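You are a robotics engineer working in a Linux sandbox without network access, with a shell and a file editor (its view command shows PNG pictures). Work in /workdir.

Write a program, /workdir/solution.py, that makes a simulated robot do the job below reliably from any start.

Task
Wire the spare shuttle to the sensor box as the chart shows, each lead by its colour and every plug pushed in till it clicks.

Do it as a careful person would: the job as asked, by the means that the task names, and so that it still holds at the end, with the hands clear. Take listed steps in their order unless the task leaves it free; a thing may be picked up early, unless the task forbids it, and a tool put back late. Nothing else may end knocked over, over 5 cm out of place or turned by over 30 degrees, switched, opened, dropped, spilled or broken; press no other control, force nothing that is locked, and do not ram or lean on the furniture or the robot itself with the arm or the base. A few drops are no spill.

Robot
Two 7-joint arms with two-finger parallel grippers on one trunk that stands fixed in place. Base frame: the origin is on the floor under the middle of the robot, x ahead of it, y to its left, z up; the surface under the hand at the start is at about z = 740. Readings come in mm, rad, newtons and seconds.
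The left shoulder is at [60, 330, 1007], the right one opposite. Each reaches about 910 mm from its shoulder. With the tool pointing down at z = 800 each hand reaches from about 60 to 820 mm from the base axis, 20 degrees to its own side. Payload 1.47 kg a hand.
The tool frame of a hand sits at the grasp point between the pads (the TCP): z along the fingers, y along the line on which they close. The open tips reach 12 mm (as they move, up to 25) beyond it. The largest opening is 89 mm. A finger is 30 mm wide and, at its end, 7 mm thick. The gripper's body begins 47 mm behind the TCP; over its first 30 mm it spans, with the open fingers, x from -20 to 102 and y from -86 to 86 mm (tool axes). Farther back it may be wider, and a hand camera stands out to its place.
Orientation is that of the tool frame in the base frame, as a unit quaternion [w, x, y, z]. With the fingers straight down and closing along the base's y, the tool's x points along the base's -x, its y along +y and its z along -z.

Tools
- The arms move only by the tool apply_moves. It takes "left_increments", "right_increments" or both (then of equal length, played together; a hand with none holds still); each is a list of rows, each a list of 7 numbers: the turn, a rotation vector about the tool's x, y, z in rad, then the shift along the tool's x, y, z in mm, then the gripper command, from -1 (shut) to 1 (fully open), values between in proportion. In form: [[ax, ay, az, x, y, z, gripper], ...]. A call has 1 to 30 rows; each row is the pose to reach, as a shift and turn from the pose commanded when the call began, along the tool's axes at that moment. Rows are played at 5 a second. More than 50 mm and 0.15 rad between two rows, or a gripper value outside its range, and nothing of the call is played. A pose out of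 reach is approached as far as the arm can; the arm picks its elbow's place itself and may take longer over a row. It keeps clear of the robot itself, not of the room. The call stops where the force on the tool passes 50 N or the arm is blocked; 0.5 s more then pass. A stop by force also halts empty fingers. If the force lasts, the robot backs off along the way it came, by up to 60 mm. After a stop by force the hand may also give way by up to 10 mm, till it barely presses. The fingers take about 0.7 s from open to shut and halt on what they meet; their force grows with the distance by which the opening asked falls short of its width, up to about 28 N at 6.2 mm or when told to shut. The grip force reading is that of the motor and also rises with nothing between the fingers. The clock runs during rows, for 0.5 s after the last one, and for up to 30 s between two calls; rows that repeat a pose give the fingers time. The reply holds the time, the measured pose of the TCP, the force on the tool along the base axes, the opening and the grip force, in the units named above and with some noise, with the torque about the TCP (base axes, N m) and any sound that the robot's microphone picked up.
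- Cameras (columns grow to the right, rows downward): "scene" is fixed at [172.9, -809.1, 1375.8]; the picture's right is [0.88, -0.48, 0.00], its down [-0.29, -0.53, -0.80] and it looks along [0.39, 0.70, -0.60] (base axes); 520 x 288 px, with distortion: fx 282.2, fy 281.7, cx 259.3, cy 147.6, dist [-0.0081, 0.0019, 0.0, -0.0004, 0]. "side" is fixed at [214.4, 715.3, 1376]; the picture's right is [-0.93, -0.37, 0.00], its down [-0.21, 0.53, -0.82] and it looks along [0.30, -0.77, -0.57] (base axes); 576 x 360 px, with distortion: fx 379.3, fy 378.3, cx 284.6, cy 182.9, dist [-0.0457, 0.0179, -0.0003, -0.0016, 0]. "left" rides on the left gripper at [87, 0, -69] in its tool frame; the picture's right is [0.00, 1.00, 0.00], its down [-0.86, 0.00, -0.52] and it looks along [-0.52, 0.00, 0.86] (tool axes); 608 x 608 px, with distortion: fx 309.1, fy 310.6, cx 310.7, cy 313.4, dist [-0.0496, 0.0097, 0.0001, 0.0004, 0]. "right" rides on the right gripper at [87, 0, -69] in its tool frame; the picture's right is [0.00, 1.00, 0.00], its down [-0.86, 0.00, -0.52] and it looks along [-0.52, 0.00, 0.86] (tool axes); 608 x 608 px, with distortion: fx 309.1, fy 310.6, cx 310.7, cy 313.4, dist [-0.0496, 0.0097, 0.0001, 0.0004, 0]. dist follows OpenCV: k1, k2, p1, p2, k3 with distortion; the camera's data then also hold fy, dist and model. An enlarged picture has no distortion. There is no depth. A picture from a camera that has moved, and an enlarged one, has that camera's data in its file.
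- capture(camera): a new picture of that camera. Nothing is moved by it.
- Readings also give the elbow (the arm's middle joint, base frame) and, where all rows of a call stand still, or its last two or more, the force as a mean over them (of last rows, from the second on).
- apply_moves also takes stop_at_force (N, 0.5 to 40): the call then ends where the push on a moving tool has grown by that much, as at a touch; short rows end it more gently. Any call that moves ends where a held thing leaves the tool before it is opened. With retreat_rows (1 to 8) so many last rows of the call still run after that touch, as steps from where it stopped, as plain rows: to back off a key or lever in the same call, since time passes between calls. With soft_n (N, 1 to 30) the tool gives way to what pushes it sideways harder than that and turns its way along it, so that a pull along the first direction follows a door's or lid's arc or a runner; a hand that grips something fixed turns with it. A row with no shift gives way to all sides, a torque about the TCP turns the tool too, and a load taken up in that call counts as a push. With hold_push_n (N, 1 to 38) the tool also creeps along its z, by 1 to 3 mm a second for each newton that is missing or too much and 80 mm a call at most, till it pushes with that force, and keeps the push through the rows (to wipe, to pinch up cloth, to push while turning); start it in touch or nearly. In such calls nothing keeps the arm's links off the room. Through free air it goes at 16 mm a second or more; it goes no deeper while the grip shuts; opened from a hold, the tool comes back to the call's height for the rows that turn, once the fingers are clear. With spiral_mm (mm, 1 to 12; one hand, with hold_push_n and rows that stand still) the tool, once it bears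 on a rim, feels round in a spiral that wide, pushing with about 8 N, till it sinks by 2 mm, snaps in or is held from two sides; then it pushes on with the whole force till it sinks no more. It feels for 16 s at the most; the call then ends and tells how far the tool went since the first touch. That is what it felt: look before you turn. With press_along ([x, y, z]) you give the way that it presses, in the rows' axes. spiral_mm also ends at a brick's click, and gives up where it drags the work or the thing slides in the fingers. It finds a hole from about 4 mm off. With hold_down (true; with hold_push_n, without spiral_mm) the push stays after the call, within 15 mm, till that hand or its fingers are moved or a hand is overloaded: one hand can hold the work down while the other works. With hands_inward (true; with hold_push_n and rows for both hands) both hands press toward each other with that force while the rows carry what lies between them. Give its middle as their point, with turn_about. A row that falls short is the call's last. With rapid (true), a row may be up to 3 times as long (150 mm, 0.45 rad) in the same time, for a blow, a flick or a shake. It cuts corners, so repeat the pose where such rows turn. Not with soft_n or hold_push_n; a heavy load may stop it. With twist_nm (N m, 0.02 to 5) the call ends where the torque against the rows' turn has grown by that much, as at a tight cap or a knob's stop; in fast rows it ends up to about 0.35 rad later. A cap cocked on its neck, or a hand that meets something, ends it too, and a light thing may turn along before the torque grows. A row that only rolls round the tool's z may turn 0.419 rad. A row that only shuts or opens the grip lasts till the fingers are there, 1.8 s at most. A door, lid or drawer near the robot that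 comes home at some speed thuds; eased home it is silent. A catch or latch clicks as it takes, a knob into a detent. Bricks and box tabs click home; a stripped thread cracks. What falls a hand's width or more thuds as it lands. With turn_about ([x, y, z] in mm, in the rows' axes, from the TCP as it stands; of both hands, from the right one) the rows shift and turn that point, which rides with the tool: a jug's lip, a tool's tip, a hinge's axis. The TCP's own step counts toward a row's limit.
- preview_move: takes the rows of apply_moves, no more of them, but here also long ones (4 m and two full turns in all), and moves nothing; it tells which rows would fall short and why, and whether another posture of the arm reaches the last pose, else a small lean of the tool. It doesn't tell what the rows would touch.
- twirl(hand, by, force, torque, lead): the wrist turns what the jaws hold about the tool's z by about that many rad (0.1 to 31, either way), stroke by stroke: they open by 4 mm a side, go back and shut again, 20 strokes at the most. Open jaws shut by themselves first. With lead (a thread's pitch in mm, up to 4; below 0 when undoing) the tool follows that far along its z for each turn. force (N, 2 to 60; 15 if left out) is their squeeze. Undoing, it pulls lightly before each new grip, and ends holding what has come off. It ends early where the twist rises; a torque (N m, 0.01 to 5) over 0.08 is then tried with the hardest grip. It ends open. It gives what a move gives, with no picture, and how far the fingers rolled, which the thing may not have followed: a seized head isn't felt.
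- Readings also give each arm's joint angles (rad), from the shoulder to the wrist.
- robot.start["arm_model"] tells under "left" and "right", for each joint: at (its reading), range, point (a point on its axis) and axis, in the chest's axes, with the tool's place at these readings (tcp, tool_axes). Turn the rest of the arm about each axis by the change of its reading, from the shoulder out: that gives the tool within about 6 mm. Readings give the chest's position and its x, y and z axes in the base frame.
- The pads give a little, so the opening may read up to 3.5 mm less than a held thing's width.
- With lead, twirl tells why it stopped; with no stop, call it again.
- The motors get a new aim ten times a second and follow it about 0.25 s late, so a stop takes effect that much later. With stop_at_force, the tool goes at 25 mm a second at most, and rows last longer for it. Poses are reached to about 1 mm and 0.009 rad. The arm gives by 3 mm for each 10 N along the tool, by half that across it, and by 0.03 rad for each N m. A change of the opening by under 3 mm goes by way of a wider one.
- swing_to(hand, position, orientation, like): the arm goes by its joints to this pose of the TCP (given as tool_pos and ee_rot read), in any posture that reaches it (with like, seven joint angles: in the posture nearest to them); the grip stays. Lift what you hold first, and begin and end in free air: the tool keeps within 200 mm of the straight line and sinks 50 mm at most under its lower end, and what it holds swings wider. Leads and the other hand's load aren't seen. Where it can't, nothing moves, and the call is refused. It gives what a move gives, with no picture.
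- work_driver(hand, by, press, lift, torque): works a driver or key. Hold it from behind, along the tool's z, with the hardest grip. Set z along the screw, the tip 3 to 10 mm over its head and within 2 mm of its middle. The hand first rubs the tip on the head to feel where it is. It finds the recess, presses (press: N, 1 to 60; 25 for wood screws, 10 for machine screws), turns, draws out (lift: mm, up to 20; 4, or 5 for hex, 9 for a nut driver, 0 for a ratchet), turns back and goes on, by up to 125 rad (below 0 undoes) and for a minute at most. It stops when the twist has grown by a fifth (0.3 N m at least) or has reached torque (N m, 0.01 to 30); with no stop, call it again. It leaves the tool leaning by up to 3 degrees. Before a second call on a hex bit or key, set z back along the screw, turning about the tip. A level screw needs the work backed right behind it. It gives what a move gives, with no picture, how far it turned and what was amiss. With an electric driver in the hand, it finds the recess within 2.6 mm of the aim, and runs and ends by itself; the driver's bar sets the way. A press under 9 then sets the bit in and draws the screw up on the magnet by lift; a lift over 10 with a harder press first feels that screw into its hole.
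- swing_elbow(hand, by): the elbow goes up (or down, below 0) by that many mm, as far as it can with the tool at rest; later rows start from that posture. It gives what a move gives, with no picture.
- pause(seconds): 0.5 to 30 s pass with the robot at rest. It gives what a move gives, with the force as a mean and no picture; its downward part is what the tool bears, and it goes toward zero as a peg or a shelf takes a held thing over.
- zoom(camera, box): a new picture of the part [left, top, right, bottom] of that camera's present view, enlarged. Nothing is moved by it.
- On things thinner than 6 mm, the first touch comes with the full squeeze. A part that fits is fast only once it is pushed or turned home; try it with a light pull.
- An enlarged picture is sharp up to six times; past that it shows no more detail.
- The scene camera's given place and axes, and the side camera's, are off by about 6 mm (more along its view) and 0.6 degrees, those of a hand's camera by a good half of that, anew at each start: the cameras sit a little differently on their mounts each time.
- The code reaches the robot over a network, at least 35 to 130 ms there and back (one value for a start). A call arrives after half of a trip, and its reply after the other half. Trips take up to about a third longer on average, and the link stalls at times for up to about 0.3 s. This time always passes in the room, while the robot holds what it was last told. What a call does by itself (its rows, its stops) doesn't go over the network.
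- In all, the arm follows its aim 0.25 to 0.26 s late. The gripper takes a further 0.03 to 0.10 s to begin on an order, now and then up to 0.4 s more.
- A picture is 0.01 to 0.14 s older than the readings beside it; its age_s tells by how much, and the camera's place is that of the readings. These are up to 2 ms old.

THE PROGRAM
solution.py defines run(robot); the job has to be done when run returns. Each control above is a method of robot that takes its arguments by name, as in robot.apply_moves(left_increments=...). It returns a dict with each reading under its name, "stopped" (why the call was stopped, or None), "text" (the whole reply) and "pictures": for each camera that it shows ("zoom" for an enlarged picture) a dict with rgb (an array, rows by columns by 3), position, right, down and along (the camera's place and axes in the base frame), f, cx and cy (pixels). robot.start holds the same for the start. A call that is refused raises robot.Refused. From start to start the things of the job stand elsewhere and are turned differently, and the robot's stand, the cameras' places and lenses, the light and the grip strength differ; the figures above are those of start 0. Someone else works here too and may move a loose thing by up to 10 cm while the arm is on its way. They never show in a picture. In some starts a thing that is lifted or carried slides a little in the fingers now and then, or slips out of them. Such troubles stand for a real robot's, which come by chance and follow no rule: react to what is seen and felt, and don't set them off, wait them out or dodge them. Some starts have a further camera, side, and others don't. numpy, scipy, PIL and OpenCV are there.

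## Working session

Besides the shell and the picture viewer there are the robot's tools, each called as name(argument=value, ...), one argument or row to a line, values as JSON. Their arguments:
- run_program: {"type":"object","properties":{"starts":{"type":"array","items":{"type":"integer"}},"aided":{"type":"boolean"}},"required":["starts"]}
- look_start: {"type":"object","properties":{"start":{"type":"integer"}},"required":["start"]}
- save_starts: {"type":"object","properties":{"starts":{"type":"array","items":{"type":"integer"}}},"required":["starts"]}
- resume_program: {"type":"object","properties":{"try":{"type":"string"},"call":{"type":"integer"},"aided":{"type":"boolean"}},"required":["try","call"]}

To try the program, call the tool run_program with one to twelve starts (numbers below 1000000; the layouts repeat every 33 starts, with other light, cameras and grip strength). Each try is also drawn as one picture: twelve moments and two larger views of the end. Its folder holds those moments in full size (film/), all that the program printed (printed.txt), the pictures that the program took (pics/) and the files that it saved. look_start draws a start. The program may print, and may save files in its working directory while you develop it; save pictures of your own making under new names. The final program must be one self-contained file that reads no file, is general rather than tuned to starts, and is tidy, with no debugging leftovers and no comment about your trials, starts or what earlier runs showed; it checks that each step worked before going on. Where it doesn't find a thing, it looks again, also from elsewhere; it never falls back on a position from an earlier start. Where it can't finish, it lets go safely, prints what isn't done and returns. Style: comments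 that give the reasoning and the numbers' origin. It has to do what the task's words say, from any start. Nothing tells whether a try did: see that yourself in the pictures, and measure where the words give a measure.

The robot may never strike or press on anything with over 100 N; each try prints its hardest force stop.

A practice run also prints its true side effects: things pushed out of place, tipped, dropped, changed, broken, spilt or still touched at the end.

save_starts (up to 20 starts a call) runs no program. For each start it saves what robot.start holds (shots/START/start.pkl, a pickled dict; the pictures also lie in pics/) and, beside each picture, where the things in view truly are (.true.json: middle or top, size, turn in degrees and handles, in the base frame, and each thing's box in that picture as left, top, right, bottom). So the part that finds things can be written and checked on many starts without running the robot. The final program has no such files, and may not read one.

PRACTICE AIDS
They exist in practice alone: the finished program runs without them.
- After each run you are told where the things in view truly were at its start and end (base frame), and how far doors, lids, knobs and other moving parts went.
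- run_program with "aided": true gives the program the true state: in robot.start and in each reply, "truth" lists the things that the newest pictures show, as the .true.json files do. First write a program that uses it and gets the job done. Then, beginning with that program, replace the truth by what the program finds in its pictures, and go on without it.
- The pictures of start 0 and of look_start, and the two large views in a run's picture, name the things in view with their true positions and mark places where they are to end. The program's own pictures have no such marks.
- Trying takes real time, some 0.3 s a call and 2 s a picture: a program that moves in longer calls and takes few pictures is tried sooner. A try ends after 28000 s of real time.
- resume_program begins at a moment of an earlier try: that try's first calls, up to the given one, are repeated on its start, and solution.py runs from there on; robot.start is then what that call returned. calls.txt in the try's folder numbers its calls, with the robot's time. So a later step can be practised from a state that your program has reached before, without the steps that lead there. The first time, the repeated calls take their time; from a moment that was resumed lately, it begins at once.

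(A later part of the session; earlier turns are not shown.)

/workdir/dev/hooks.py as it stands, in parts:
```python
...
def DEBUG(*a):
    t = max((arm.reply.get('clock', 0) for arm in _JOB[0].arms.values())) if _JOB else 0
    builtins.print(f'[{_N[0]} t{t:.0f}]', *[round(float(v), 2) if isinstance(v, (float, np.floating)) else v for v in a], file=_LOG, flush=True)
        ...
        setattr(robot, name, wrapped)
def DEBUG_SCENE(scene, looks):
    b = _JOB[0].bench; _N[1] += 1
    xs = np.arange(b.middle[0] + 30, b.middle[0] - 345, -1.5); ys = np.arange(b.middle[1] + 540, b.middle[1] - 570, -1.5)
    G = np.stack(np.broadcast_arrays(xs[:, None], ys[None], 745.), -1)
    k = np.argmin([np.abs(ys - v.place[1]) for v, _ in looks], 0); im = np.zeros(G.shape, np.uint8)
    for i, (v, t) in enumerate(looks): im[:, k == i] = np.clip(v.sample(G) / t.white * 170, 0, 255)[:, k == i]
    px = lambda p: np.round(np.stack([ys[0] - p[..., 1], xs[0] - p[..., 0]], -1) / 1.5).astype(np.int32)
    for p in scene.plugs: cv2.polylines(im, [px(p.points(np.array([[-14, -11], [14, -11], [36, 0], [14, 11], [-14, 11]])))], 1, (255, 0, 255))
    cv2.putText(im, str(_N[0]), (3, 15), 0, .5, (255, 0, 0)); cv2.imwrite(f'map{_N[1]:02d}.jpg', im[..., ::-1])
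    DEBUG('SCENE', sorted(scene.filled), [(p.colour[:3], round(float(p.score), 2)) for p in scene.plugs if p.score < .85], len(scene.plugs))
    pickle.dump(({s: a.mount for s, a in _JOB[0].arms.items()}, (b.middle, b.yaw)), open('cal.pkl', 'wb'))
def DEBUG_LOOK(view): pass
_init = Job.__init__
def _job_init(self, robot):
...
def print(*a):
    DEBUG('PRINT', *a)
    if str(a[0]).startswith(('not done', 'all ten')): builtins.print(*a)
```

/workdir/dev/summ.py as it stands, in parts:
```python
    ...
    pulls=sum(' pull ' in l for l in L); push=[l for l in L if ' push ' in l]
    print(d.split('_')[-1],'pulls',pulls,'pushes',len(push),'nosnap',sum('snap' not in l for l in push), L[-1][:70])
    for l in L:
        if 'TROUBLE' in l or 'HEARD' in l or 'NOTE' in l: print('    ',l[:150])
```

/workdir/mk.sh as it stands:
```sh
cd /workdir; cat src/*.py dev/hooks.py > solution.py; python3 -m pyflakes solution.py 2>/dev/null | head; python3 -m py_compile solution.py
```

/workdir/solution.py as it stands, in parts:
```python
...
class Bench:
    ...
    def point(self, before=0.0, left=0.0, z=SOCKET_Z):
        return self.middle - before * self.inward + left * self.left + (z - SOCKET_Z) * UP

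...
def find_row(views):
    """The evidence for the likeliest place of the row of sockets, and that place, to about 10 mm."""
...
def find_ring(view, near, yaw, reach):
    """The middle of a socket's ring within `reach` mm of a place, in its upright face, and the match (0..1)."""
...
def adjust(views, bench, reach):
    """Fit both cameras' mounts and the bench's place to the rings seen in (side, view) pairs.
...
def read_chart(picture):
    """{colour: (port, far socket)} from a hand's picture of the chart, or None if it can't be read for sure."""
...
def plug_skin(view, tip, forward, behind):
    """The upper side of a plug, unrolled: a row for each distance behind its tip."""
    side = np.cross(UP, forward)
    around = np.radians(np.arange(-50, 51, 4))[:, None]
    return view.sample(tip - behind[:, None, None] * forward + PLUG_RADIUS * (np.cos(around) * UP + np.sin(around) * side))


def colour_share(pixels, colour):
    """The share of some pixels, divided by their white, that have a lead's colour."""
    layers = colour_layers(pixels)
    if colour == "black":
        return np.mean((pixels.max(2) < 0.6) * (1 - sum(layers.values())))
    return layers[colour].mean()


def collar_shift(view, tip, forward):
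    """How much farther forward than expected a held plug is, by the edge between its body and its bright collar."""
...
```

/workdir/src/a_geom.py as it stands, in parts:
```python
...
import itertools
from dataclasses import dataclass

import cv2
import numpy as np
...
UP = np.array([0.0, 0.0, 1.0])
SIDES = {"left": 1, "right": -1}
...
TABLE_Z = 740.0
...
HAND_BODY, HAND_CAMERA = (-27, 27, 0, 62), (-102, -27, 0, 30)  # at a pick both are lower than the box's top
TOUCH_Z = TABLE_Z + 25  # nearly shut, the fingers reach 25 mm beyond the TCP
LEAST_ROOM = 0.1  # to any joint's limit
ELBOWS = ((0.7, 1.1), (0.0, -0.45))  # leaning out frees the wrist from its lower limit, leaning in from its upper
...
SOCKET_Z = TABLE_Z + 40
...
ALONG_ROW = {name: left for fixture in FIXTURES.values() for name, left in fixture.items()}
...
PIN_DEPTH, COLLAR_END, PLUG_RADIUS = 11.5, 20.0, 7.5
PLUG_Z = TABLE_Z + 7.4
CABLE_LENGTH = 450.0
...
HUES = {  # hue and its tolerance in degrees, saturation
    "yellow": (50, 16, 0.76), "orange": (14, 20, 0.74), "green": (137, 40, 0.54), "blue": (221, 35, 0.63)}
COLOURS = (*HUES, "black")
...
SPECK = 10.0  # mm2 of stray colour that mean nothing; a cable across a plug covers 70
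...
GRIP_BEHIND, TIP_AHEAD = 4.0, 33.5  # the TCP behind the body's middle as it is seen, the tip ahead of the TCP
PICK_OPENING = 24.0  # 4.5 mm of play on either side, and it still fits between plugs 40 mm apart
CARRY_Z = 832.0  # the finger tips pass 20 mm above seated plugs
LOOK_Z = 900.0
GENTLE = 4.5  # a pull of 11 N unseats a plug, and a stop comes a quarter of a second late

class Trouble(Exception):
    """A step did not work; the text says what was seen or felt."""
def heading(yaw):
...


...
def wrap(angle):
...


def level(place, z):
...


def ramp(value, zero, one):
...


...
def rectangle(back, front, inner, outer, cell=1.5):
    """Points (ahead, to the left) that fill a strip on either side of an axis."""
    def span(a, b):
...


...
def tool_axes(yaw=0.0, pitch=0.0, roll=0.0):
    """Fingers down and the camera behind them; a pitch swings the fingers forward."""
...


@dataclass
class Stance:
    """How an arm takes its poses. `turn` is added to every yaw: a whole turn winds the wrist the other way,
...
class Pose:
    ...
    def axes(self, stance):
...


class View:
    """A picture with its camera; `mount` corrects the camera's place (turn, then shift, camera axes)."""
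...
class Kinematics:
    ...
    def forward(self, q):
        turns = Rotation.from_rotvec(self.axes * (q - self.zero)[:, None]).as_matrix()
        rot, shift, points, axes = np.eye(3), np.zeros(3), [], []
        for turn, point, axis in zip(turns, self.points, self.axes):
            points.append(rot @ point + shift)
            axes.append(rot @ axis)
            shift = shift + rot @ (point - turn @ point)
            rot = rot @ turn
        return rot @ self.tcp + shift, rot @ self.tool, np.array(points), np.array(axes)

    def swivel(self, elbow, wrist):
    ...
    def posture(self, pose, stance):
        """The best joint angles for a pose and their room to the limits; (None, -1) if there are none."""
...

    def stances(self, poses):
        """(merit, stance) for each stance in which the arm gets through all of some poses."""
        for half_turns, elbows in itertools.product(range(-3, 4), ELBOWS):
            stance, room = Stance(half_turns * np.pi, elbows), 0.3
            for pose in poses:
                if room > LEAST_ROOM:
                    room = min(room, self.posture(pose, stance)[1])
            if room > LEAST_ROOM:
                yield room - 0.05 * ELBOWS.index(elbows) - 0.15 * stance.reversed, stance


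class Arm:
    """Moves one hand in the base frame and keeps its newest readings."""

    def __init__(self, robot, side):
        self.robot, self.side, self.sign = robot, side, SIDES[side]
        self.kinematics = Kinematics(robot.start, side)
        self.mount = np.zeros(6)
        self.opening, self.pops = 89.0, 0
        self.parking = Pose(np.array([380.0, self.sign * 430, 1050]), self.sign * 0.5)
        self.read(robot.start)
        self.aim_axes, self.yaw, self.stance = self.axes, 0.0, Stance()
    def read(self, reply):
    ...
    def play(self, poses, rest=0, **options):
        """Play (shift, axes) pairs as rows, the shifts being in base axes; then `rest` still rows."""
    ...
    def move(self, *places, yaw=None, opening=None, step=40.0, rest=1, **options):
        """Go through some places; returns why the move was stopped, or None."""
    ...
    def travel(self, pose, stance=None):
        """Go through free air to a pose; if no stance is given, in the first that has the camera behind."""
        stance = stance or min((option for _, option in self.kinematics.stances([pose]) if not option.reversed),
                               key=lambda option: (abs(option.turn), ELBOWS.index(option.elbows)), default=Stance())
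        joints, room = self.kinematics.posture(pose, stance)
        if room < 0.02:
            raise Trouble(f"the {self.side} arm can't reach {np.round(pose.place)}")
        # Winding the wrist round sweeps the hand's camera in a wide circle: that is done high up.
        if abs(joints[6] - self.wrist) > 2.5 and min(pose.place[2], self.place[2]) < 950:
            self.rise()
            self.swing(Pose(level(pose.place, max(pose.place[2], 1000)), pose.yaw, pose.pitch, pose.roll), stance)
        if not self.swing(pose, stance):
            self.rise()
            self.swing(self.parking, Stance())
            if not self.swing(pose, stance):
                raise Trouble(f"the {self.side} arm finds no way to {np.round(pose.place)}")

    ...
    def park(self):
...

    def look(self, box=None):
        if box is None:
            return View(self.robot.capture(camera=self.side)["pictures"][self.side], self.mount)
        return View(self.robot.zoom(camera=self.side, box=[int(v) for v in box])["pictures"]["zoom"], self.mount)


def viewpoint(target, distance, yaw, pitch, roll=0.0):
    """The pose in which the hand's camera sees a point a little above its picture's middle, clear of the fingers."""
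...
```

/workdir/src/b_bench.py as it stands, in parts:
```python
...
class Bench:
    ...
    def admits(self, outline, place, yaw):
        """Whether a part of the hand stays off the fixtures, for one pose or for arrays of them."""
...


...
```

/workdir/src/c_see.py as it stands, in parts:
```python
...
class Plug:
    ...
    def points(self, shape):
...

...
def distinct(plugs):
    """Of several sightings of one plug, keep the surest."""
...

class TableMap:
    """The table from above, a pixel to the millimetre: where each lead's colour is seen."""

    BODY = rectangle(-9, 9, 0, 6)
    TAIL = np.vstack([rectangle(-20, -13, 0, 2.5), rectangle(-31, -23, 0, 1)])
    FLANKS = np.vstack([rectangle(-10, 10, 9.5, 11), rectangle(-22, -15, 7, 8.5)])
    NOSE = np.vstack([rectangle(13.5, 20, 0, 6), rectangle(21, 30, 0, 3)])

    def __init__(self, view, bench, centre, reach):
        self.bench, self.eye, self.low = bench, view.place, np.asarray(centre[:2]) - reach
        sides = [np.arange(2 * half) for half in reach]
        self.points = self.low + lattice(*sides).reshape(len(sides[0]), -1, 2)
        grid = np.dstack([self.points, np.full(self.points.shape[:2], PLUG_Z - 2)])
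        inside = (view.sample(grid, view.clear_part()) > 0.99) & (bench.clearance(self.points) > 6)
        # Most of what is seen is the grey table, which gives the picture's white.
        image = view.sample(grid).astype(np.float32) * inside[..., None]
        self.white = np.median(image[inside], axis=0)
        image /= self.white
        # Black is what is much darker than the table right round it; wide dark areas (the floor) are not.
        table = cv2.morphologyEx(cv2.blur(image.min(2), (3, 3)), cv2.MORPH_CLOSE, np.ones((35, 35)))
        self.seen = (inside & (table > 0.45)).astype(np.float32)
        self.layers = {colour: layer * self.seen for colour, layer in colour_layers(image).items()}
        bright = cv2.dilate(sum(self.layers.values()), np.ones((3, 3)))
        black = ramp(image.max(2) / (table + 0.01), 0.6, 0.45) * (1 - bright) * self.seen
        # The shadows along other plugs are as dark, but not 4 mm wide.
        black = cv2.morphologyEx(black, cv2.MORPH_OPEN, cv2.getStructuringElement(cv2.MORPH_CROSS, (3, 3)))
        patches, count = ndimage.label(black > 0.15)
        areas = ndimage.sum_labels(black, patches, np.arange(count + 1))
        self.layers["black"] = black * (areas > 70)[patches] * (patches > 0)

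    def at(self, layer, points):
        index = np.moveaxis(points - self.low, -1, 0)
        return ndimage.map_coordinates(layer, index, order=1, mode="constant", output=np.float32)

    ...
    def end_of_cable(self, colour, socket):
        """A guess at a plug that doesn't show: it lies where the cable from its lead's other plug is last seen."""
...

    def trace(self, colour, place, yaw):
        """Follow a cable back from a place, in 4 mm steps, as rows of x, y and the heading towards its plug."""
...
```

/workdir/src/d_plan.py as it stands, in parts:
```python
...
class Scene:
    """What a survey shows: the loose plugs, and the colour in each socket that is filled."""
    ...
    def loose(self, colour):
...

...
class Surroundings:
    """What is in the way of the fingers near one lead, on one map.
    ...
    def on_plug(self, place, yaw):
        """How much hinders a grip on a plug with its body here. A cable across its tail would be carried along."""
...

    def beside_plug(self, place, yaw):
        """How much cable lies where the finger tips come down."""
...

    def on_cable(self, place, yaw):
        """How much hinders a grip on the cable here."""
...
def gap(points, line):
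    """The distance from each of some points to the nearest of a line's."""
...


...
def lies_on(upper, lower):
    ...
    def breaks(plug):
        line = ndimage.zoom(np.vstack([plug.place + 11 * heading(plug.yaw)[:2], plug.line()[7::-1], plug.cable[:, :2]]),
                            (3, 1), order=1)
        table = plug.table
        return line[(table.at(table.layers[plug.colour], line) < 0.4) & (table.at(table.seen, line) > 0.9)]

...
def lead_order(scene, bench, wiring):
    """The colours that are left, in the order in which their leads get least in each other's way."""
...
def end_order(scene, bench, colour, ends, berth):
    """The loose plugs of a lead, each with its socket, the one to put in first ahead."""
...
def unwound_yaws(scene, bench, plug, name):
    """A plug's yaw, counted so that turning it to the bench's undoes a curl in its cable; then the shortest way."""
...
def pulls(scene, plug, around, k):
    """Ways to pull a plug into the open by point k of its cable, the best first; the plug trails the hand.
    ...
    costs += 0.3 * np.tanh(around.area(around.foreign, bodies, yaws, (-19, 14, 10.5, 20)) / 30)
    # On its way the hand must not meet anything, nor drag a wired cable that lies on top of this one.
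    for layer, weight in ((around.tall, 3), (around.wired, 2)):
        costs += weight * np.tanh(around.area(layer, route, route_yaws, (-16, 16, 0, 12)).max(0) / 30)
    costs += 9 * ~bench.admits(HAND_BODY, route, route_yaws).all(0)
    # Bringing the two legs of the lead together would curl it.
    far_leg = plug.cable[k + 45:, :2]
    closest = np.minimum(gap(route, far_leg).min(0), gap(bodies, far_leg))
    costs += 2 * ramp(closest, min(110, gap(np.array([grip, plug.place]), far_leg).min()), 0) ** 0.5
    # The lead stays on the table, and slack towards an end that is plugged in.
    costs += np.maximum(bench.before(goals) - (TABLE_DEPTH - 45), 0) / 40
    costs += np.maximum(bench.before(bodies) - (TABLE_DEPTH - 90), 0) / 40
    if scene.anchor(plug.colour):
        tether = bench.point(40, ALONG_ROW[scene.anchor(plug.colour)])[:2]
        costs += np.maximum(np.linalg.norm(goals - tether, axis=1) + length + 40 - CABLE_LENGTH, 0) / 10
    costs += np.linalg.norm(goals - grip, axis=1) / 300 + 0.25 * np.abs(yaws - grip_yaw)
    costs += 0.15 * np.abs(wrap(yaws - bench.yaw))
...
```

```bash
cd /workdir && sed -n 776,781p runs/014_start9/calls.txt | tr '\n' ';'; grep -h "stopped" runs/014_start9/log.txt | grep -v "as much as was asked" | cut -c1-200 | head -3; python3 - <<'E'
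s=open('src/d_plan.py').read()
s=s.replace('''        line = ndimage.zoom(np.vstack([plug.place + 11 * heading(plug.yaw)[:2], plug.line()[7::-1], plug.cable[:, :2]]),
                            (3, 1), order=1)
        table = plug.table
''','''        line = np.vstack([plug.points(rectangle(-12, 11, 0, 0, cell=4))[::-1], plug.cable[:, :2]])
        line, table = ndimage.zoom(line, (3, 1), order=1), plug.table
''')
s=s.replace("ramp(closest, min(110, gap(np.array([grip, plug.place]), far_leg).min()), 0) ** 0.5","ramp(closest, np.clip(gap(np.array([grip, plug.place]), far_leg).min(), 20, 110), 0)")
open('src/d_plan.py','w').write(s)
s=open('src/a_geom.py').read()
a=s.index('    def stances(self, poses):'); b=s.index('\n\nclass Arm:')
s=s[:a]+'''    def room(self, poses, stance):
        """The least room to the limits at any of some poses, up to an ample 0.3 rad."""
        room = 0.3
        for pose in poses:
            if room > LEAST_ROOM:
                room = min(room, self.posture(pose, stance)[1])
        return room
'''+s[b:]
s=s.replace('''        stance = stance or min((option for _, option in self.kinematics.stances([pose]) if not option.reversed),
                               key=lambda option: (abs(option.turn), ELBOWS.index(option.elbows)), default=Stance())
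''','''        stance = stance or next((option for option in STANCES if not option.reversed
                                 and self.kinematics.room([pose], option) > LEAST_ROOM), Stance())
''')
s=s.replace('''@dataclass
class Pose:''','''STANCES = [Stance(half_turns * np.pi, elbows) for half_turns in (0, 1, -1, 2, -2, 3, -3) for elbows in ELBOWS]


@dataclass
class Pose:''')
s=s.replace("PLUG_Z = TABLE_Z + 7.4","PLUG_Z = TABLE_Z + 7.7")
s=s.replace('''        if box is None:
            return View(self.robot.capture(camera=self.side)["pictures"][self.side], self.mount)
        return View(self.robot.zoom(camera=self.side, box=[int(v) for v in box])["pictures"]["zoom"], self.mount)
''','''        """A picture from the hand's camera, or an enlarged one of a part of its view."""
        reply = self.robot.zoom(camera=self.side, box=box) if box else self.robot.capture(camera=self.side)
        self.pops += (reply.get("heard") or "").count("pop")
        return View(reply["pictures"]["zoom" if box else self.side], self.mount)
''')
s=s.replace('GENTLE = 4.5','WIDE_BERTH, NARROW_BERTH = 24.0, 16.0  # from the grip\'s middle: clear of a finger, or just beyond its inner edge\nGENTLE = 4.5')
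open('src/a_geom.py','w').write(s)
E
cat > src/e_job.py <<'E'


# ---------------------------------------------------------------- the job

class Job:
    def __init__(self, robot):
        self.robot = robot
        self.arms = {side: Arm(robot, side) for side in SIDES}
        self.bench, self.wiring, self.colour_of = None, {}, {}
        self.clicked, self.doubtful = set(), set()
        self.setbacks = {"plug": [], "cable": []}  # places where a grip has failed since the last click
        self.berth = WIDE_BERTH

    def alone(self, arm):
        for other in self.arms.values():
            if other is not arm:
                other.park()
        return arm

    def nearer_arm(self, pose):
        return self.arms["left" if pose.place[1] > 0 else "right"]

    # ---- looking

    def find_bench(self):
        """Find the row of sockets roughly from two high views, then exactly from six near ones of each hand."""
        for x, y, pitch in ((430, 220, 0.45), (360, 260, 0.4), (520, 200, 0.5)):
            for arm in self.arms.values():
                arm.travel(Pose(np.array([x, arm.sign * y, 1020.0]), 0, pitch))
                arm.move(opening=89, rest=2)
            views = [(side, arm.look()) for side, arm in self.arms.items()]
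            evidence, bench = find_row([view for _, view in views])
            DEBUG("row", evidence, bench.middle, bench.yaw)
            if evidence < 3:
                continue
            # Turning the camera about all three axes tells its mount's errors from the bench's place.
            for (side, arm), left in zip(self.arms.items(), (110, -170)):
                self.alone(arm)
                for distance, yaw, pitch, roll in ((280, 0.45, 0.55, 0), (280, -0.45, 0.55, 0), (250, 0, 0.65, 0.35),
                                                   (250, 0, 0.65, -0.35), (250, 0, 0.8, 0), (240, 0, 0.25, 0)):
                    pose = viewpoint(bench.point(left=left), distance, bench.yaw + yaw, pitch, roll)
                    if arm.kinematics.room([pose], Stance()) > LEAST_ROOM:
                        views += [(side, view) for view in self.look_from(arm, pose)]
                arm.park()
            for reach in (14, 3):
                mounts, bench, trusted = adjust(views, bench, reach)
            DEBUG("bench", len(views), bench.middle, bench.yaw, trusted)
            if trusted:
                for side, arm in self.arms.items():
                    arm.mount = mounts[side]
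                self.bench = bench
                return
        raise Trouble("the row of sockets was not found")

    def find_chart(self):
        """The chart stands behind the box, its middle about 160 mm above the table."""
        for left, distance in ((0, 470), (120, 440), (-120, 440), (0, 520)):
            pose = viewpoint(self.bench.point(-170, left, TABLE_Z + 160), distance, self.bench.yaw, 1.0)
            arm = self.alone(self.nearer_arm(pose))
            for view in self.look_from(arm, pose):
                wiring = read_chart(view.rgb) or read_chart(arm.look([110, 40, 510, 440]).rgb)
                if wiring:
                    print("chart:", ", ".join(f"{colour} {port} - {name}" for colour, (port, name) in wiring.items()))
                    self.wiring = wiring
                    self.colour_of = {name: colour for colour, ends in wiring.items() for name in ends}
                    return
        raise Trouble("the chart could not be read")

    @staticmethod
    def look_from(arm, pose, stance=None):
        """The view from a pose, taken at rest, in a list; that is empty if the arm can't get there."""
        try:
            arm.travel(pose, stance)
        except Trouble as trouble:
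            print(trouble)
            return []
        arm.move(opening=89, rest=2)
        return [arm.look()]

    def overview(self, before, shift):
        """Three maps from 390 mm above the table, which together show it along the whole bench."""
        left, right, middle = (Pose(self.bench.point(before, along + shift, TABLE_Z + 320), self.bench.yaw)
                               for along in (310, -345, -20))
        # The hand that has just worked is the lower one, and gets out of the other's way first.
        stops = sorted(zip(self.arms.values(), (left, right)), key=lambda stop: stop[0].place[2])
        views = [view for arm, pose in (*stops, (self.nearer_arm(middle), middle)) for view in self.look_from(arm, pose)]
        return [TableMap(view, self.bench, view.place + 70 * self.bench.inward, (220, 330)) for view in views]

    def survey(self):
        """See which sockets are filled and find all other plugs, from up to three sets of places."""
        tables, sightings, filled, plugs = [], [], None, []
        for before, shift in ((150, 0), (230, 130), (230, -130)):
            maps = self.overview(before, shift)
            if not maps:
                continue
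            tables += maps
            if filled is None:
                filled = self.check_sockets(maps)
            sightings += [plug for table in maps for colour in COLOURS for plug in table.plugs(colour)]
            plugs = [truest(plug, sightings) for colour, ends in self.wiring.items()
                     for plug in distinct([plug for plug in sightings if plug.colour == colour])[:len({*ends} - {*filled})]]
            if len(plugs) + len(filled) == len(ALONG_ROW) and all(plug.score > 0.6 for plug in plugs):
                break
        if not tables:
            raise Trouble("no hand can get above the table")
        scene = Scene(plugs, filled)
        for name, colour in filled.items():
            if not scene.loose(colour) and not {*self.wiring[colour]} <= {*filled}:
                plugs.append(max((table.end_of_cable(colour, name) for table in tables), key=lambda plug: len(plug.cable)))
        DEBUG_SCENE(scene, tables[:3])
        return scene

    def check_sockets(self, tables):
        """{socket: colour} for the plugs that have clicked in and are still there."""
        pops = sum(arm.pops for arm in self.arms.values())
        lost = set()
        for name in self.clicked:
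            socket, inward = self.bench.socket(name), self.bench.inward
            table = min(tables, key=lambda table: table.sideways(socket))
            skin = plug_skin(table.view, socket + PIN_DEPTH * inward, inward, np.arange(24, 40, 0.5)) / table.white
            ring_shows = find_ring(table.view, socket, self.bench.yaw, 3)[1] > 0.6
            colour_lacks = colour_share(skin, self.colour_of[name]) < 0.5
            DEBUG_IF(ring_shows or colour_lacks, "NOTE socket", name, ring_shows, colour_lacks, pops)
            # A plug that comes out pops; without that, one sign alone may be a cable in the way.
            if (ring_shows and colour_lacks) or (pops and (ring_shows or colour_lacks)):
                lost.add(name)
        self.clicked -= lost
        if pops > len(lost):
            self.doubtful |= self.clicked
        for arm in self.arms.values():
            arm.pops = 0
        return {name: self.colour_of[name] for name in self.clicked}

    @staticmethod
    def looking_pose(grip, stance):
        """Where the camera is nearly straight above a grip, 220 mm from the table."""
        return Pose(level(grip.place + 52 * heading(grip.yaw + stance.turn), LOOK_Z), grip.yaw)

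    def look_down(self, arm, stance, grip):
        for view in self.look_from(self.alone(arm), self.looking_pose(grip, stance), stance):
            return TableMap(view, self.bench, grip.place, (100, 100))
        raise Trouble(f"the {arm.side} hand can't get above {np.round(grip.place)}")

    # ---- choosing a hand

    def choose_hand(self, *poses):
        """The arm and stance that best look at the first of some poses and then get through them all, or None."""
        options = []
        for arm, stance in itertools.product(self.arms.values(), STANCES):
            if all(self.bench.admits(HAND_CAMERA, pose.place, pose.yaw + stance.turn)
                   for pose in poses if pose.place[2] < SOCKET_Z):
                room = arm.kinematics.room([*poses, self.looking_pose(poses[0], stance)], stance)
                own_side = arm.sign * np.mean([pose.place[1] for pose in poses])
                merit = room + 2e-4 * own_side - 0.05 * ELBOWS.index(stance.elbows) - 0.15 * stance.reversed
                if room > LEAST_ROOM:
                    options.append((merit, arm, stance))
        return max(options, key=lambda option: option[0])[1:] if options else None

    def seat(self, name):
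        """The hand's pose on a plug that is home."""
        return Pose(self.bench.point(TIP_AHEAD - PIN_DEPTH, ALONG_ROW[name], SOCKET_Z + 19), self.bench.yaw)

    # ---- handling

    def descend(self, arm, place, yaw, opening, lift):
        """Lower the open fingers astride a place until their tips are `lift` mm above the table.

        For a small lift they feel for the table. The legs get slower, and each is aimed anew."""
        arm.move(level(place, 870), level(place, 818), yaw=yaw, opening=opening)
        for z, step in ((790, 5), (782, 4), (TOUCH_Z + (lift if lift > 3 else -4), 3)):
            if arm.stopped or arm.move(level(place, z), step=step, stop_at_force=5):
                break
        height = arm.place[2] - TOUCH_Z
        DEBUG("descend", height, arm.place[:2] - place, bool(arm.stopped))
        if height > max(lift, 4) + 2.5:
            raise Trouble(f"the fingers met something {height:.0f} mm above the table")
        if arm.stopped:
            arm.move(arm.place + min(lift, 1.5) * UP)

    @staticmethod
    def let_go(arm):
        """Open and draw the hand up. If a cable is looped round the fingers, it slides off once they are closer."""
        arm.move(opening=26, rest=2)
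        if arm.move(level(arm.place, LOOK_Z + 20), step=5, stop_at_force=GENTLE):
            DEBUG("NOTE let_go stopped", arm.place)
            arm.move(arm.place - 8 * UP, opening=8, rest=3)
            arm.move(level(arm.place, LOOK_Z + 20), step=5, stop_at_force=2 * GENTLE)

    @staticmethod
    def held_tip(arm, colour, below, white):
        """The tip of the held plug in the tool's axes; trouble if the plug is gone or another lead is caught on it.

        `below` is how far under the TCP the plug lay, and `white` the table's shade in this camera."""
        if not 13 < arm.width < 16.5:
            raise Trouble(f"the fingers are {arm.width:.0f} mm apart, not 15 as on a plug")
        way, row = (1, 377) if arm.stance.reversed else (-1, 427)
        view = arm.look([245, row - 65, 375, row + 65])
        forward, tip = way * arm.axes[:, 0], arm.place + arm.axes @ [way * TIP_AHEAD, 0, below]
        # Between the fingers there is about two thirds of the light.
        skin = plug_skin(view, tip, forward, np.arange(12, 42, 0.5)) / (0.67 * white)
        caught = [other for other in HUES if other != colour and colour_share(skin, other) > 0.07]
        shift, contrast = collar_shift(view, tip, forward)
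        DEBUG_HELD(view, "held", arm.width, shift, contrast, caught, way)
        if caught:
            raise Trouble(f"the {caught[0]} lead is caught on the {colour} plug")
        if contrast < 0.3 or abs(shift) > 9:
            raise Trouble(f"the {colour} plug sits badly in the fingers")
        # The grip is true to about 2 mm along the plug. The rest of the shift is a plug that sits higher or lower,
        # as when it lay on a cable: it is nearer or farther along the line of sight.
        sight = tip + (shift - COLLAR_END) * forward + PLUG_RADIUS * UP - view.place
        excess = shift - 2.3 * np.tanh(shift / 3)
        return arm.axes.T @ (tip + shift * forward - excess * sight / (sight @ forward) - arm.place)

    @staticmethod
    def carry(arm, goal, yaw, height=CARRY_Z):
        """Up, across and down with something in the hand. If that is held back, the hand gives way again."""
        start = arm.place
        stopped = arm.move(level(start, height), level(goal, height), goal, yaw=yaw, step=12, stop_at_force=GENTLE)
        DEBUG("carry", arm.place - goal, arm.width, bool(stopped), arm.heard)
        if stopped:
            back = start - arm.place
            arm.move(arm.place + back * 25 / max(np.linalg.norm(back), 25), step=5, stop_at_force=2 * GENTLE)
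            raise Trouble("the lead was held back or left the fingers on its way")

    def push_home(self, arm, force):
        """Push towards the sockets; the catch takes at about 13 N. Returns whether it clicked."""
        arm.move(arm.place + 22 * self.bench.inward, step=1.5, rest=2, stop_at_force=force)
        return "snap" in arm.heard

    def insert(self, arm, name, find_tip):
        """Push the held plug straight into a socket or, if that fails, feel for the hole."""
        socket, inward = self.bench.socket(name), self.bench.inward

        def offset():
            return arm.place + arm.axes @ tip - socket

        for search in (False, True):
            tip = find_tip()
            # The joints' play shifts the hand by up to 3 mm when it sets off in a new direction. Creeping up in
            # steps, each aimed anew from the readings, takes that up before the pin gets to the hole.
            for distance in (8, 5.5, 3.5, 2, 1.5):
                arm.move(socket - distance * inward - arm.axes @ tip, step=3, stop_at_force=6)
                if distance <= 2 and np.hypot(offset() @ self.bench.left, offset()[2]) < 0.6:
                    break
            if search:
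                arm.play([(np.zeros(3), arm.aim_axes)], rest=5, hold_push_n=18, spiral_mm=5,
                         press_along=[float(np.sign(tip[0])), 0, 0])
            clicked = "snap" in arm.heard if search else self.push_home(arm, 20)
            DEBUG("push", search, offset(), arm.heard)
            # A pin that is half way in but a little askew takes more.
            if not clicked and offset() @ inward > PIN_DEPTH / 2:
                clicked = self.push_home(arm, 32)
                DEBUG("push hard", offset(), arm.heard)
            if clicked and offset() @ inward > PIN_DEPTH / 2:
                return
            arm.move(arm.place - (offset() @ inward + 12) * inward, step=3, rest=2)
        raise Trouble(f"the plug did not click into {name}")

    def put_back(self, arm, place, yaw):
        """Lay the held plug down where it was taken from or, if the way there is barred, where the hand is."""
        try:
            self.carry(arm, place + 10 * UP, yaw)
        except Trouble as trouble:
            print(trouble)
        arm.move(level(arm.place, place[2]), step=4, stop_at_force=GENTLE)

    def setbacks_at(self, kind, place, distance):
        return sum(weight for other, weight in self.setbacks[kind] if np.linalg.norm(place[:2] - other[:2]) < distance)

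    def plug_in(self, scene, plug, name):
        """Pick a plug up and push it into its socket; False, with nothing moved, if it can't be gripped there."""
        if not plug.score or self.setbacks_at("plug", plug.place, 12) >= 1:
            return False
        grips = (Pose(level(plug.place, TOUCH_Z), yaw) for yaw in unwound_yaws(scene, self.bench, plug, name))
        grip, hand = next(((grip, hand) for grip in grips if (hand := self.choose_hand(grip, self.seat(name)))), (0, 0))
        DEBUG("STEP", plug.colour, name, plug.place, np.degrees(grip.yaw if hand else plug.yaw), plug.score, hand and (hand[0].side, round(hand[1].turn / np.pi), hand[1].elbows[0]))
        if not hand:
            return False
        # A plug that has rolled on or been moved gets a second chance at this place, a failed grip none.
        self.setbacks["plug"].append((plug.place, 0.5))
        arm, table = hand[0], self.look_down(*hand, grip)
        seen = [other for other in table.plugs(plug.colour) if np.linalg.norm(other.place - plug.place) < 12]
        if not seen:
            raise Trouble(f"the {plug.colour} plug is no longer where it was seen")
        body, yaw = seen[0].place, grip.yaw + wrap(seen[0].yaw - grip.yaw)
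        around = Surroundings(table, scene, plug, self.berth)
        DEBUG("close", body, np.degrees(yaw), seen[0].score, around.on_plug(body, yaw), around.beside_plug(body, yaw))
        if around.on_plug(body, yaw) > SPECK or abs(yaw - grip.yaw) > 0.5:
            return False
        self.setbacks["plug"].append((plug.place, 0.5))
        # With a cable lying right beside the plug, the tips stay just above that cable.
        lift = 4.5 if around.beside_plug(body, yaw) > SPECK else 1.5
        self.descend(arm, body - GRIP_BEHIND * heading(yaw)[:2], yaw, PICK_OPENING, lift)
        arm.move(opening=0, rest=2)
        origin = arm.place
        find_tip = partial(self.held_tip, arm, plug.colour, origin[2] - PLUG_Z, table.white)
        reach = tool_axes(self.bench.yaw + arm.stance.turn) @ find_tip()
        try:
            self.carry(arm, self.bench.socket(name) - 12 * self.bench.inward - reach, self.bench.yaw)
            self.insert(arm, name, find_tip)
        except Trouble:
            if arm.width > 3:
                self.put_back(arm, origin, yaw)
            raise
        self.clicked.add(name)
        self.doubtful.discard(name)
        self.let_go(arm)
        return True

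    def plan_pull(self, scene, plug, name):
        """The best (point of the cable, grip there, goal, hand) for pulling a plug into the open, or None."""
        around = Surroundings(plug.table, scene, plug, self.berth)
        spots = plug.cable[:70]
        # The fingers need room, and the nearer they are to the plug, the surer it follows. Its boot ends at point 4.
        costs = 4 * ndimage.maximum_filter1d(np.tanh(around.on_cable(spots[:, :2], spots[:, 2]) / 30), 3)
        costs += np.arange(len(spots)) / 30
        chosen, plans = [], []
        for k in np.argsort(costs):
            if k >= 4 and all(abs(k - other) > 2 for other in chosen) and not self.setbacks_at("cable", spots[k], 15):
                chosen.append(k)
        for k in chosen[:8]:
            grip = Pose(level(spots[k], TOUCH_Z), wrap(spots[k, 2]))
            for cost, place, yaw, body in pulls(scene, plug, around, k)[:24:2]:
                goal = Pose(level(place, TOUCH_Z + 6), grip.yaw + yaw - spots[k, 2])
                midway = Pose((grip.place + goal.place) / 2, (grip.yaw + goal.yaw) / 2)
                if plans and costs[k] + cost > min(plan[0] for plan in plans):
                    break
                hand = self.choose_hand(grip, midway, goal)
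                if hand and self.choose_hand(Pose(level(body, TOUCH_Z), wrap(yaw)), self.seat(name)):
                    plans.append((costs[k] + cost, k, grip, goal, hand))
                    break
        DEBUG("plans", [(round(p[0], 2), int(p[1])) for p in plans])
        return min(plans, key=lambda plan: plan[0])[1:] if plans else None

    def pull_clear(self, scene, plug, name):
        """Pull a plug by its cable to where it can be gripped; False, with nothing moved, if there is no way."""
        for _ in range(3):
            plan = self.plan_pull(scene, plug, name)
            if not plan:
                break
            k, grip, goal, (arm, stance) = plan
            DEBUG("pull", plug.colour, k, grip.place[:2], np.degrees(grip.yaw), goal.place[:2], np.degrees(goal.yaw), arm.side, round(stance.turn / np.pi))
            self.setbacks["cable"].append((grip.place, 1))
            table = self.look_down(arm, stance, grip)
            start = plug.cable[max(k - 6, 0)]
            run = table.trace(plug.colour, start[:2], start[2])[4:10]
            if not len(run):
                raise Trouble(f"the {plug.colour} cable is no longer where it was seen")
            hindrance = Surroundings(table, scene, plug, self.berth).on_cable(run[:, :2], run[:, 2])
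            best = np.argmin(hindrance + 0.2 * gap(run[:, :2], grip.place[None, :2]))
            DEBUG("cable", run[best], hindrance)
            if hindrance[best] > 3 * SPECK:
                continue
            self.descend(arm, run[best, :2], grip.yaw + wrap(run[best, 2] - grip.yaw), 18, 0.7)
            arm.move(opening=0, rest=2)
            DEBUG("cable width", arm.width)
            if not 0.8 < arm.width < 11:
                raise Trouble(f"the fingers are {arm.width:.0f} mm apart, not on the {plug.colour} cable")
            self.carry(arm, goal.place, goal.yaw, TOUCH_Z + 17)  # the tips pass over a lying plug
            self.let_go(arm)
            return True
        return False

    def press_again(self, name):
        """Grip a plug in its socket and push it, in case it was the one that popped."""
        seat = self.seat(name)
        hand = self.choose_hand(seat)
        if not hand:
            raise Trouble(f"no hand reaches {name}")
        arm, stance = hand
        self.alone(arm).travel(Pose(level(seat.place, LOOK_Z), seat.yaw), stance)
        arm.move(level(seat.place, CARRY_Z), opening=PICK_OPENING)
        if arm.move(seat.place, step=4, stop_at_force=GENTLE):
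            raise Trouble(f"the fingers met something at {name}")
        arm.move(opening=0, rest=2)
        if arm.width < 8:
            self.clicked.discard(name)
            raise Trouble(f"there is no plug in {name}")
        self.push_home(arm, 20)
        DEBUG("NOTE pressed", name, arm.place - seat.place, arm.heard)
        self.let_go(arm)

    def step(self, scene):
        """Do the most promising thing; False if there is none."""
        for colour in lead_order(scene, self.bench, self.wiring):
            for plug, name in end_order(scene, self.bench, colour, self.wiring[colour], self.berth):
                if self.plug_in(scene, plug, name) or self.pull_clear(scene, plug, name):
                    return True
        return False

    def wire(self):
        """Ten steps would do if nothing were in the way; it gives up after twelve in a row without a click."""
        most, fruitless = 0, 0
        while fruitless < 12:
            scene = self.survey()
            fruitless += 1
            if len(scene.filled) > most:
                most, fruitless = len(scene.filled), 0
                self.setbacks = {"plug": [], "cable": []}
            self.berth = WIDE_BERTH if fruitless < 4 else NARROW_BERTH
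            try:
                if len(scene.filled) < len(ALONG_ROW):
                    if not self.step(scene):
                        self.setbacks = {"plug": [], "cable": []}
                        raise Trouble("no loose plug can be got at")
                elif not self.doubtful:
                    return
                while len(self.clicked) == len(ALONG_ROW) and self.doubtful:
                    self.press_again(self.doubtful.pop())
            except (Trouble, self.robot.Refused) as trouble:
                print(f"{trouble}; looking again")
                DEBUG("TROUBLE", trouble)
                self.hands_off()
        raise Trouble("nothing more could be done")

    def hands_off(self):
        for arm in self.arms.values():
            if arm.opening < 80 and arm.place[2] < LOOK_Z:
                self.let_go(arm)


def run(robot):
    job = Job(robot)
    for task in ((job.find_bench, job.find_chart, job.wire), (job.hands_off,), *([arm.park] for arm in job.arms.values())):
        try:
            for part in task:
                part()
        except (Trouble, robot.Refused) as trouble:
            print(trouble)
    missing = [name for name in ALONG_ROW if name not in job.clicked]
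    if missing:
        print("not done: no plug in " + ", ".join(missing))
    elif job.doubtful:
        print("not done: a plug may have come loose in " + ", ".join(sorted(job.doubtful)))
    else:
        print("all ten plugs are in")
E
python3 - <<'E'
s=open('/workdir/src/a_geom.py').read()
s=s.replace("from dataclasses import dataclass\n","from dataclasses import dataclass\nfrom functools import partial\n")
open('/workdir/src/a_geom.py','w').write(s)
s=open('/workdir/src/c_see.py').read()
s=s.replace("self.bench, self.eye, self.low = bench, view.place, np.asarray","self.view, self.bench, self.low = view, bench, np.asarray")
s=s.replace('''    def at(self, layer, points):''','''    def sideways(self, place):
        """How far along the row a place is from the camera; things off the table seem shifted by a tenth of that."""
        return abs(self.bench.along(place) - self.bench.along(self.view.place))

    def at(self, layer, points):''')
s=s.replace('''class TableMap:''','''def truest(plug, sightings):
    """Of about equally sure sightings of a plug, the one from most nearly overhead."""
    return min((other for other in sightings if other.colour == plug.colour and other.score > 0.85 * plug.score
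                and np.linalg.norm(other.place - plug.place) < 12), key=lambda other: other.table.sideways(other.place))


class TableMap:''')
open('/workdir/src/c_see.py','w').write(s)
s=open('/workdir/dev/hooks.py').read()
s=s.replace("def DEBUG_SCENE(scene, looks):\n","def DEBUG_IF(c, *a):\n    if c: DEBUG(*a)\ndef DEBUG_HELD(view, *a):\n    DEBUG(*a)\n    if a[-1] > 0 or abs(a[2]) > 3 or a[4]: cv2.imwrite(f'held{_N[0]}.jpg', view.rgb[..., ::-1])\ndef DEBUG_SCENE(scene, tables):\n    looks = [(t.view, t) for t in tables]\n")
s=s.replace("            return r\n","            if r.get('stopped') and 'as much as was asked' not in r['stopped']: DEBUG('NOTE stop', f.__name__, r['stopped'][:110])\n            return r\n")
s=s.replace("    cv2.putText(im,","    for p in scene.plugs:\n        for q in px(p.cable[::3, :2]): cv2.circle(im, tuple(map(int, q)), 1, (255, 255, 255), -1)\n    cv2.putText(im,").replace("(3, 15), 0, .5","(690, 240), 0, .5")
s=s.replace("def DEBUG_LOOK(view): pass\n","")
open('/workdir/dev/hooks.py','w').write(s)
s=open('/workdir/dev/summ.py').read()
s=s.replace("""    for l in L:
        if 'TROUBLE' in l or 'HEARD' in l or 'NOTE' in l: print('    ',l[:150])""","""    T=[l for l in L if 'TROUBLE' in l or 'HEARD' in l or 'NOTE' in l or ('PRINT' in l and ('reach' in l or 'no way' in l or 'stopped' in l))]
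    for l in T[:8]: print('    ',l[:130])
    if len(T)>8: print('     ...',len(T))""").replace("L[-1][:70])","'rev',sum(bool(re.search(r\"held .* 1$\",l)) for l in L)//2, L[-1][:60].replace('PRINT ',''))")
open('/workdir/dev/summ.py','w').write(s)
E
sh mk.sh; python3 -c "
import ast,sys
src=open('/workdir/solution.py').read()
import builtins,symtable
t=symtable.symtable(src,'s','exec'); G={s.get_name() for s in t.get_symbols() if s.is_assigned() or s.is_imported() or s.is_namespace()}|set(dir(builtins))
def w(t):
    for s in t.get_symbols():
        if s.is_global() and s.is_referenced() and s.get_name() not in G: print('undefined',t.get_name(),s.get_name())
    for c in t.get_children(): w(c)
w(t); print(sys.version)"
```

```text
776 1219.0 s apply_moves;777 1220.4 s apply_moves;778 1222.6 s apply_moves;779 1223.4 s swing_to;780 1226.9 s swing_to;781 1228.3 s apply_moves;3.13.15 (main, Aug  5 2026, 12:25:43) [GCC 15.3.0]
```

```bash
cd /workdir && sh mk.sh && wc -l src/*.py dev/hooks.py solution.py && ls runs | tail -20
```

```text
   375 src/a_geom.py
   114 src/b_bench.py
    69 src/bb_chart.py
   137 src/c_see.py
    28 src/cc_held.py
   198 src/d_plan.py
   436 src/e_job.py
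    43 dev/hooks.py
  1400 solution.py
  2800 total
013_start1
013_start2
013_start3
014_start10
014_start11
014_start12
014_start13
014_start14
014_start15
014_start4
014_start5
014_start6
014_start7
014_start8
014_start9
015_start13
016_start13
017_start13
018_start1
019_start1
```

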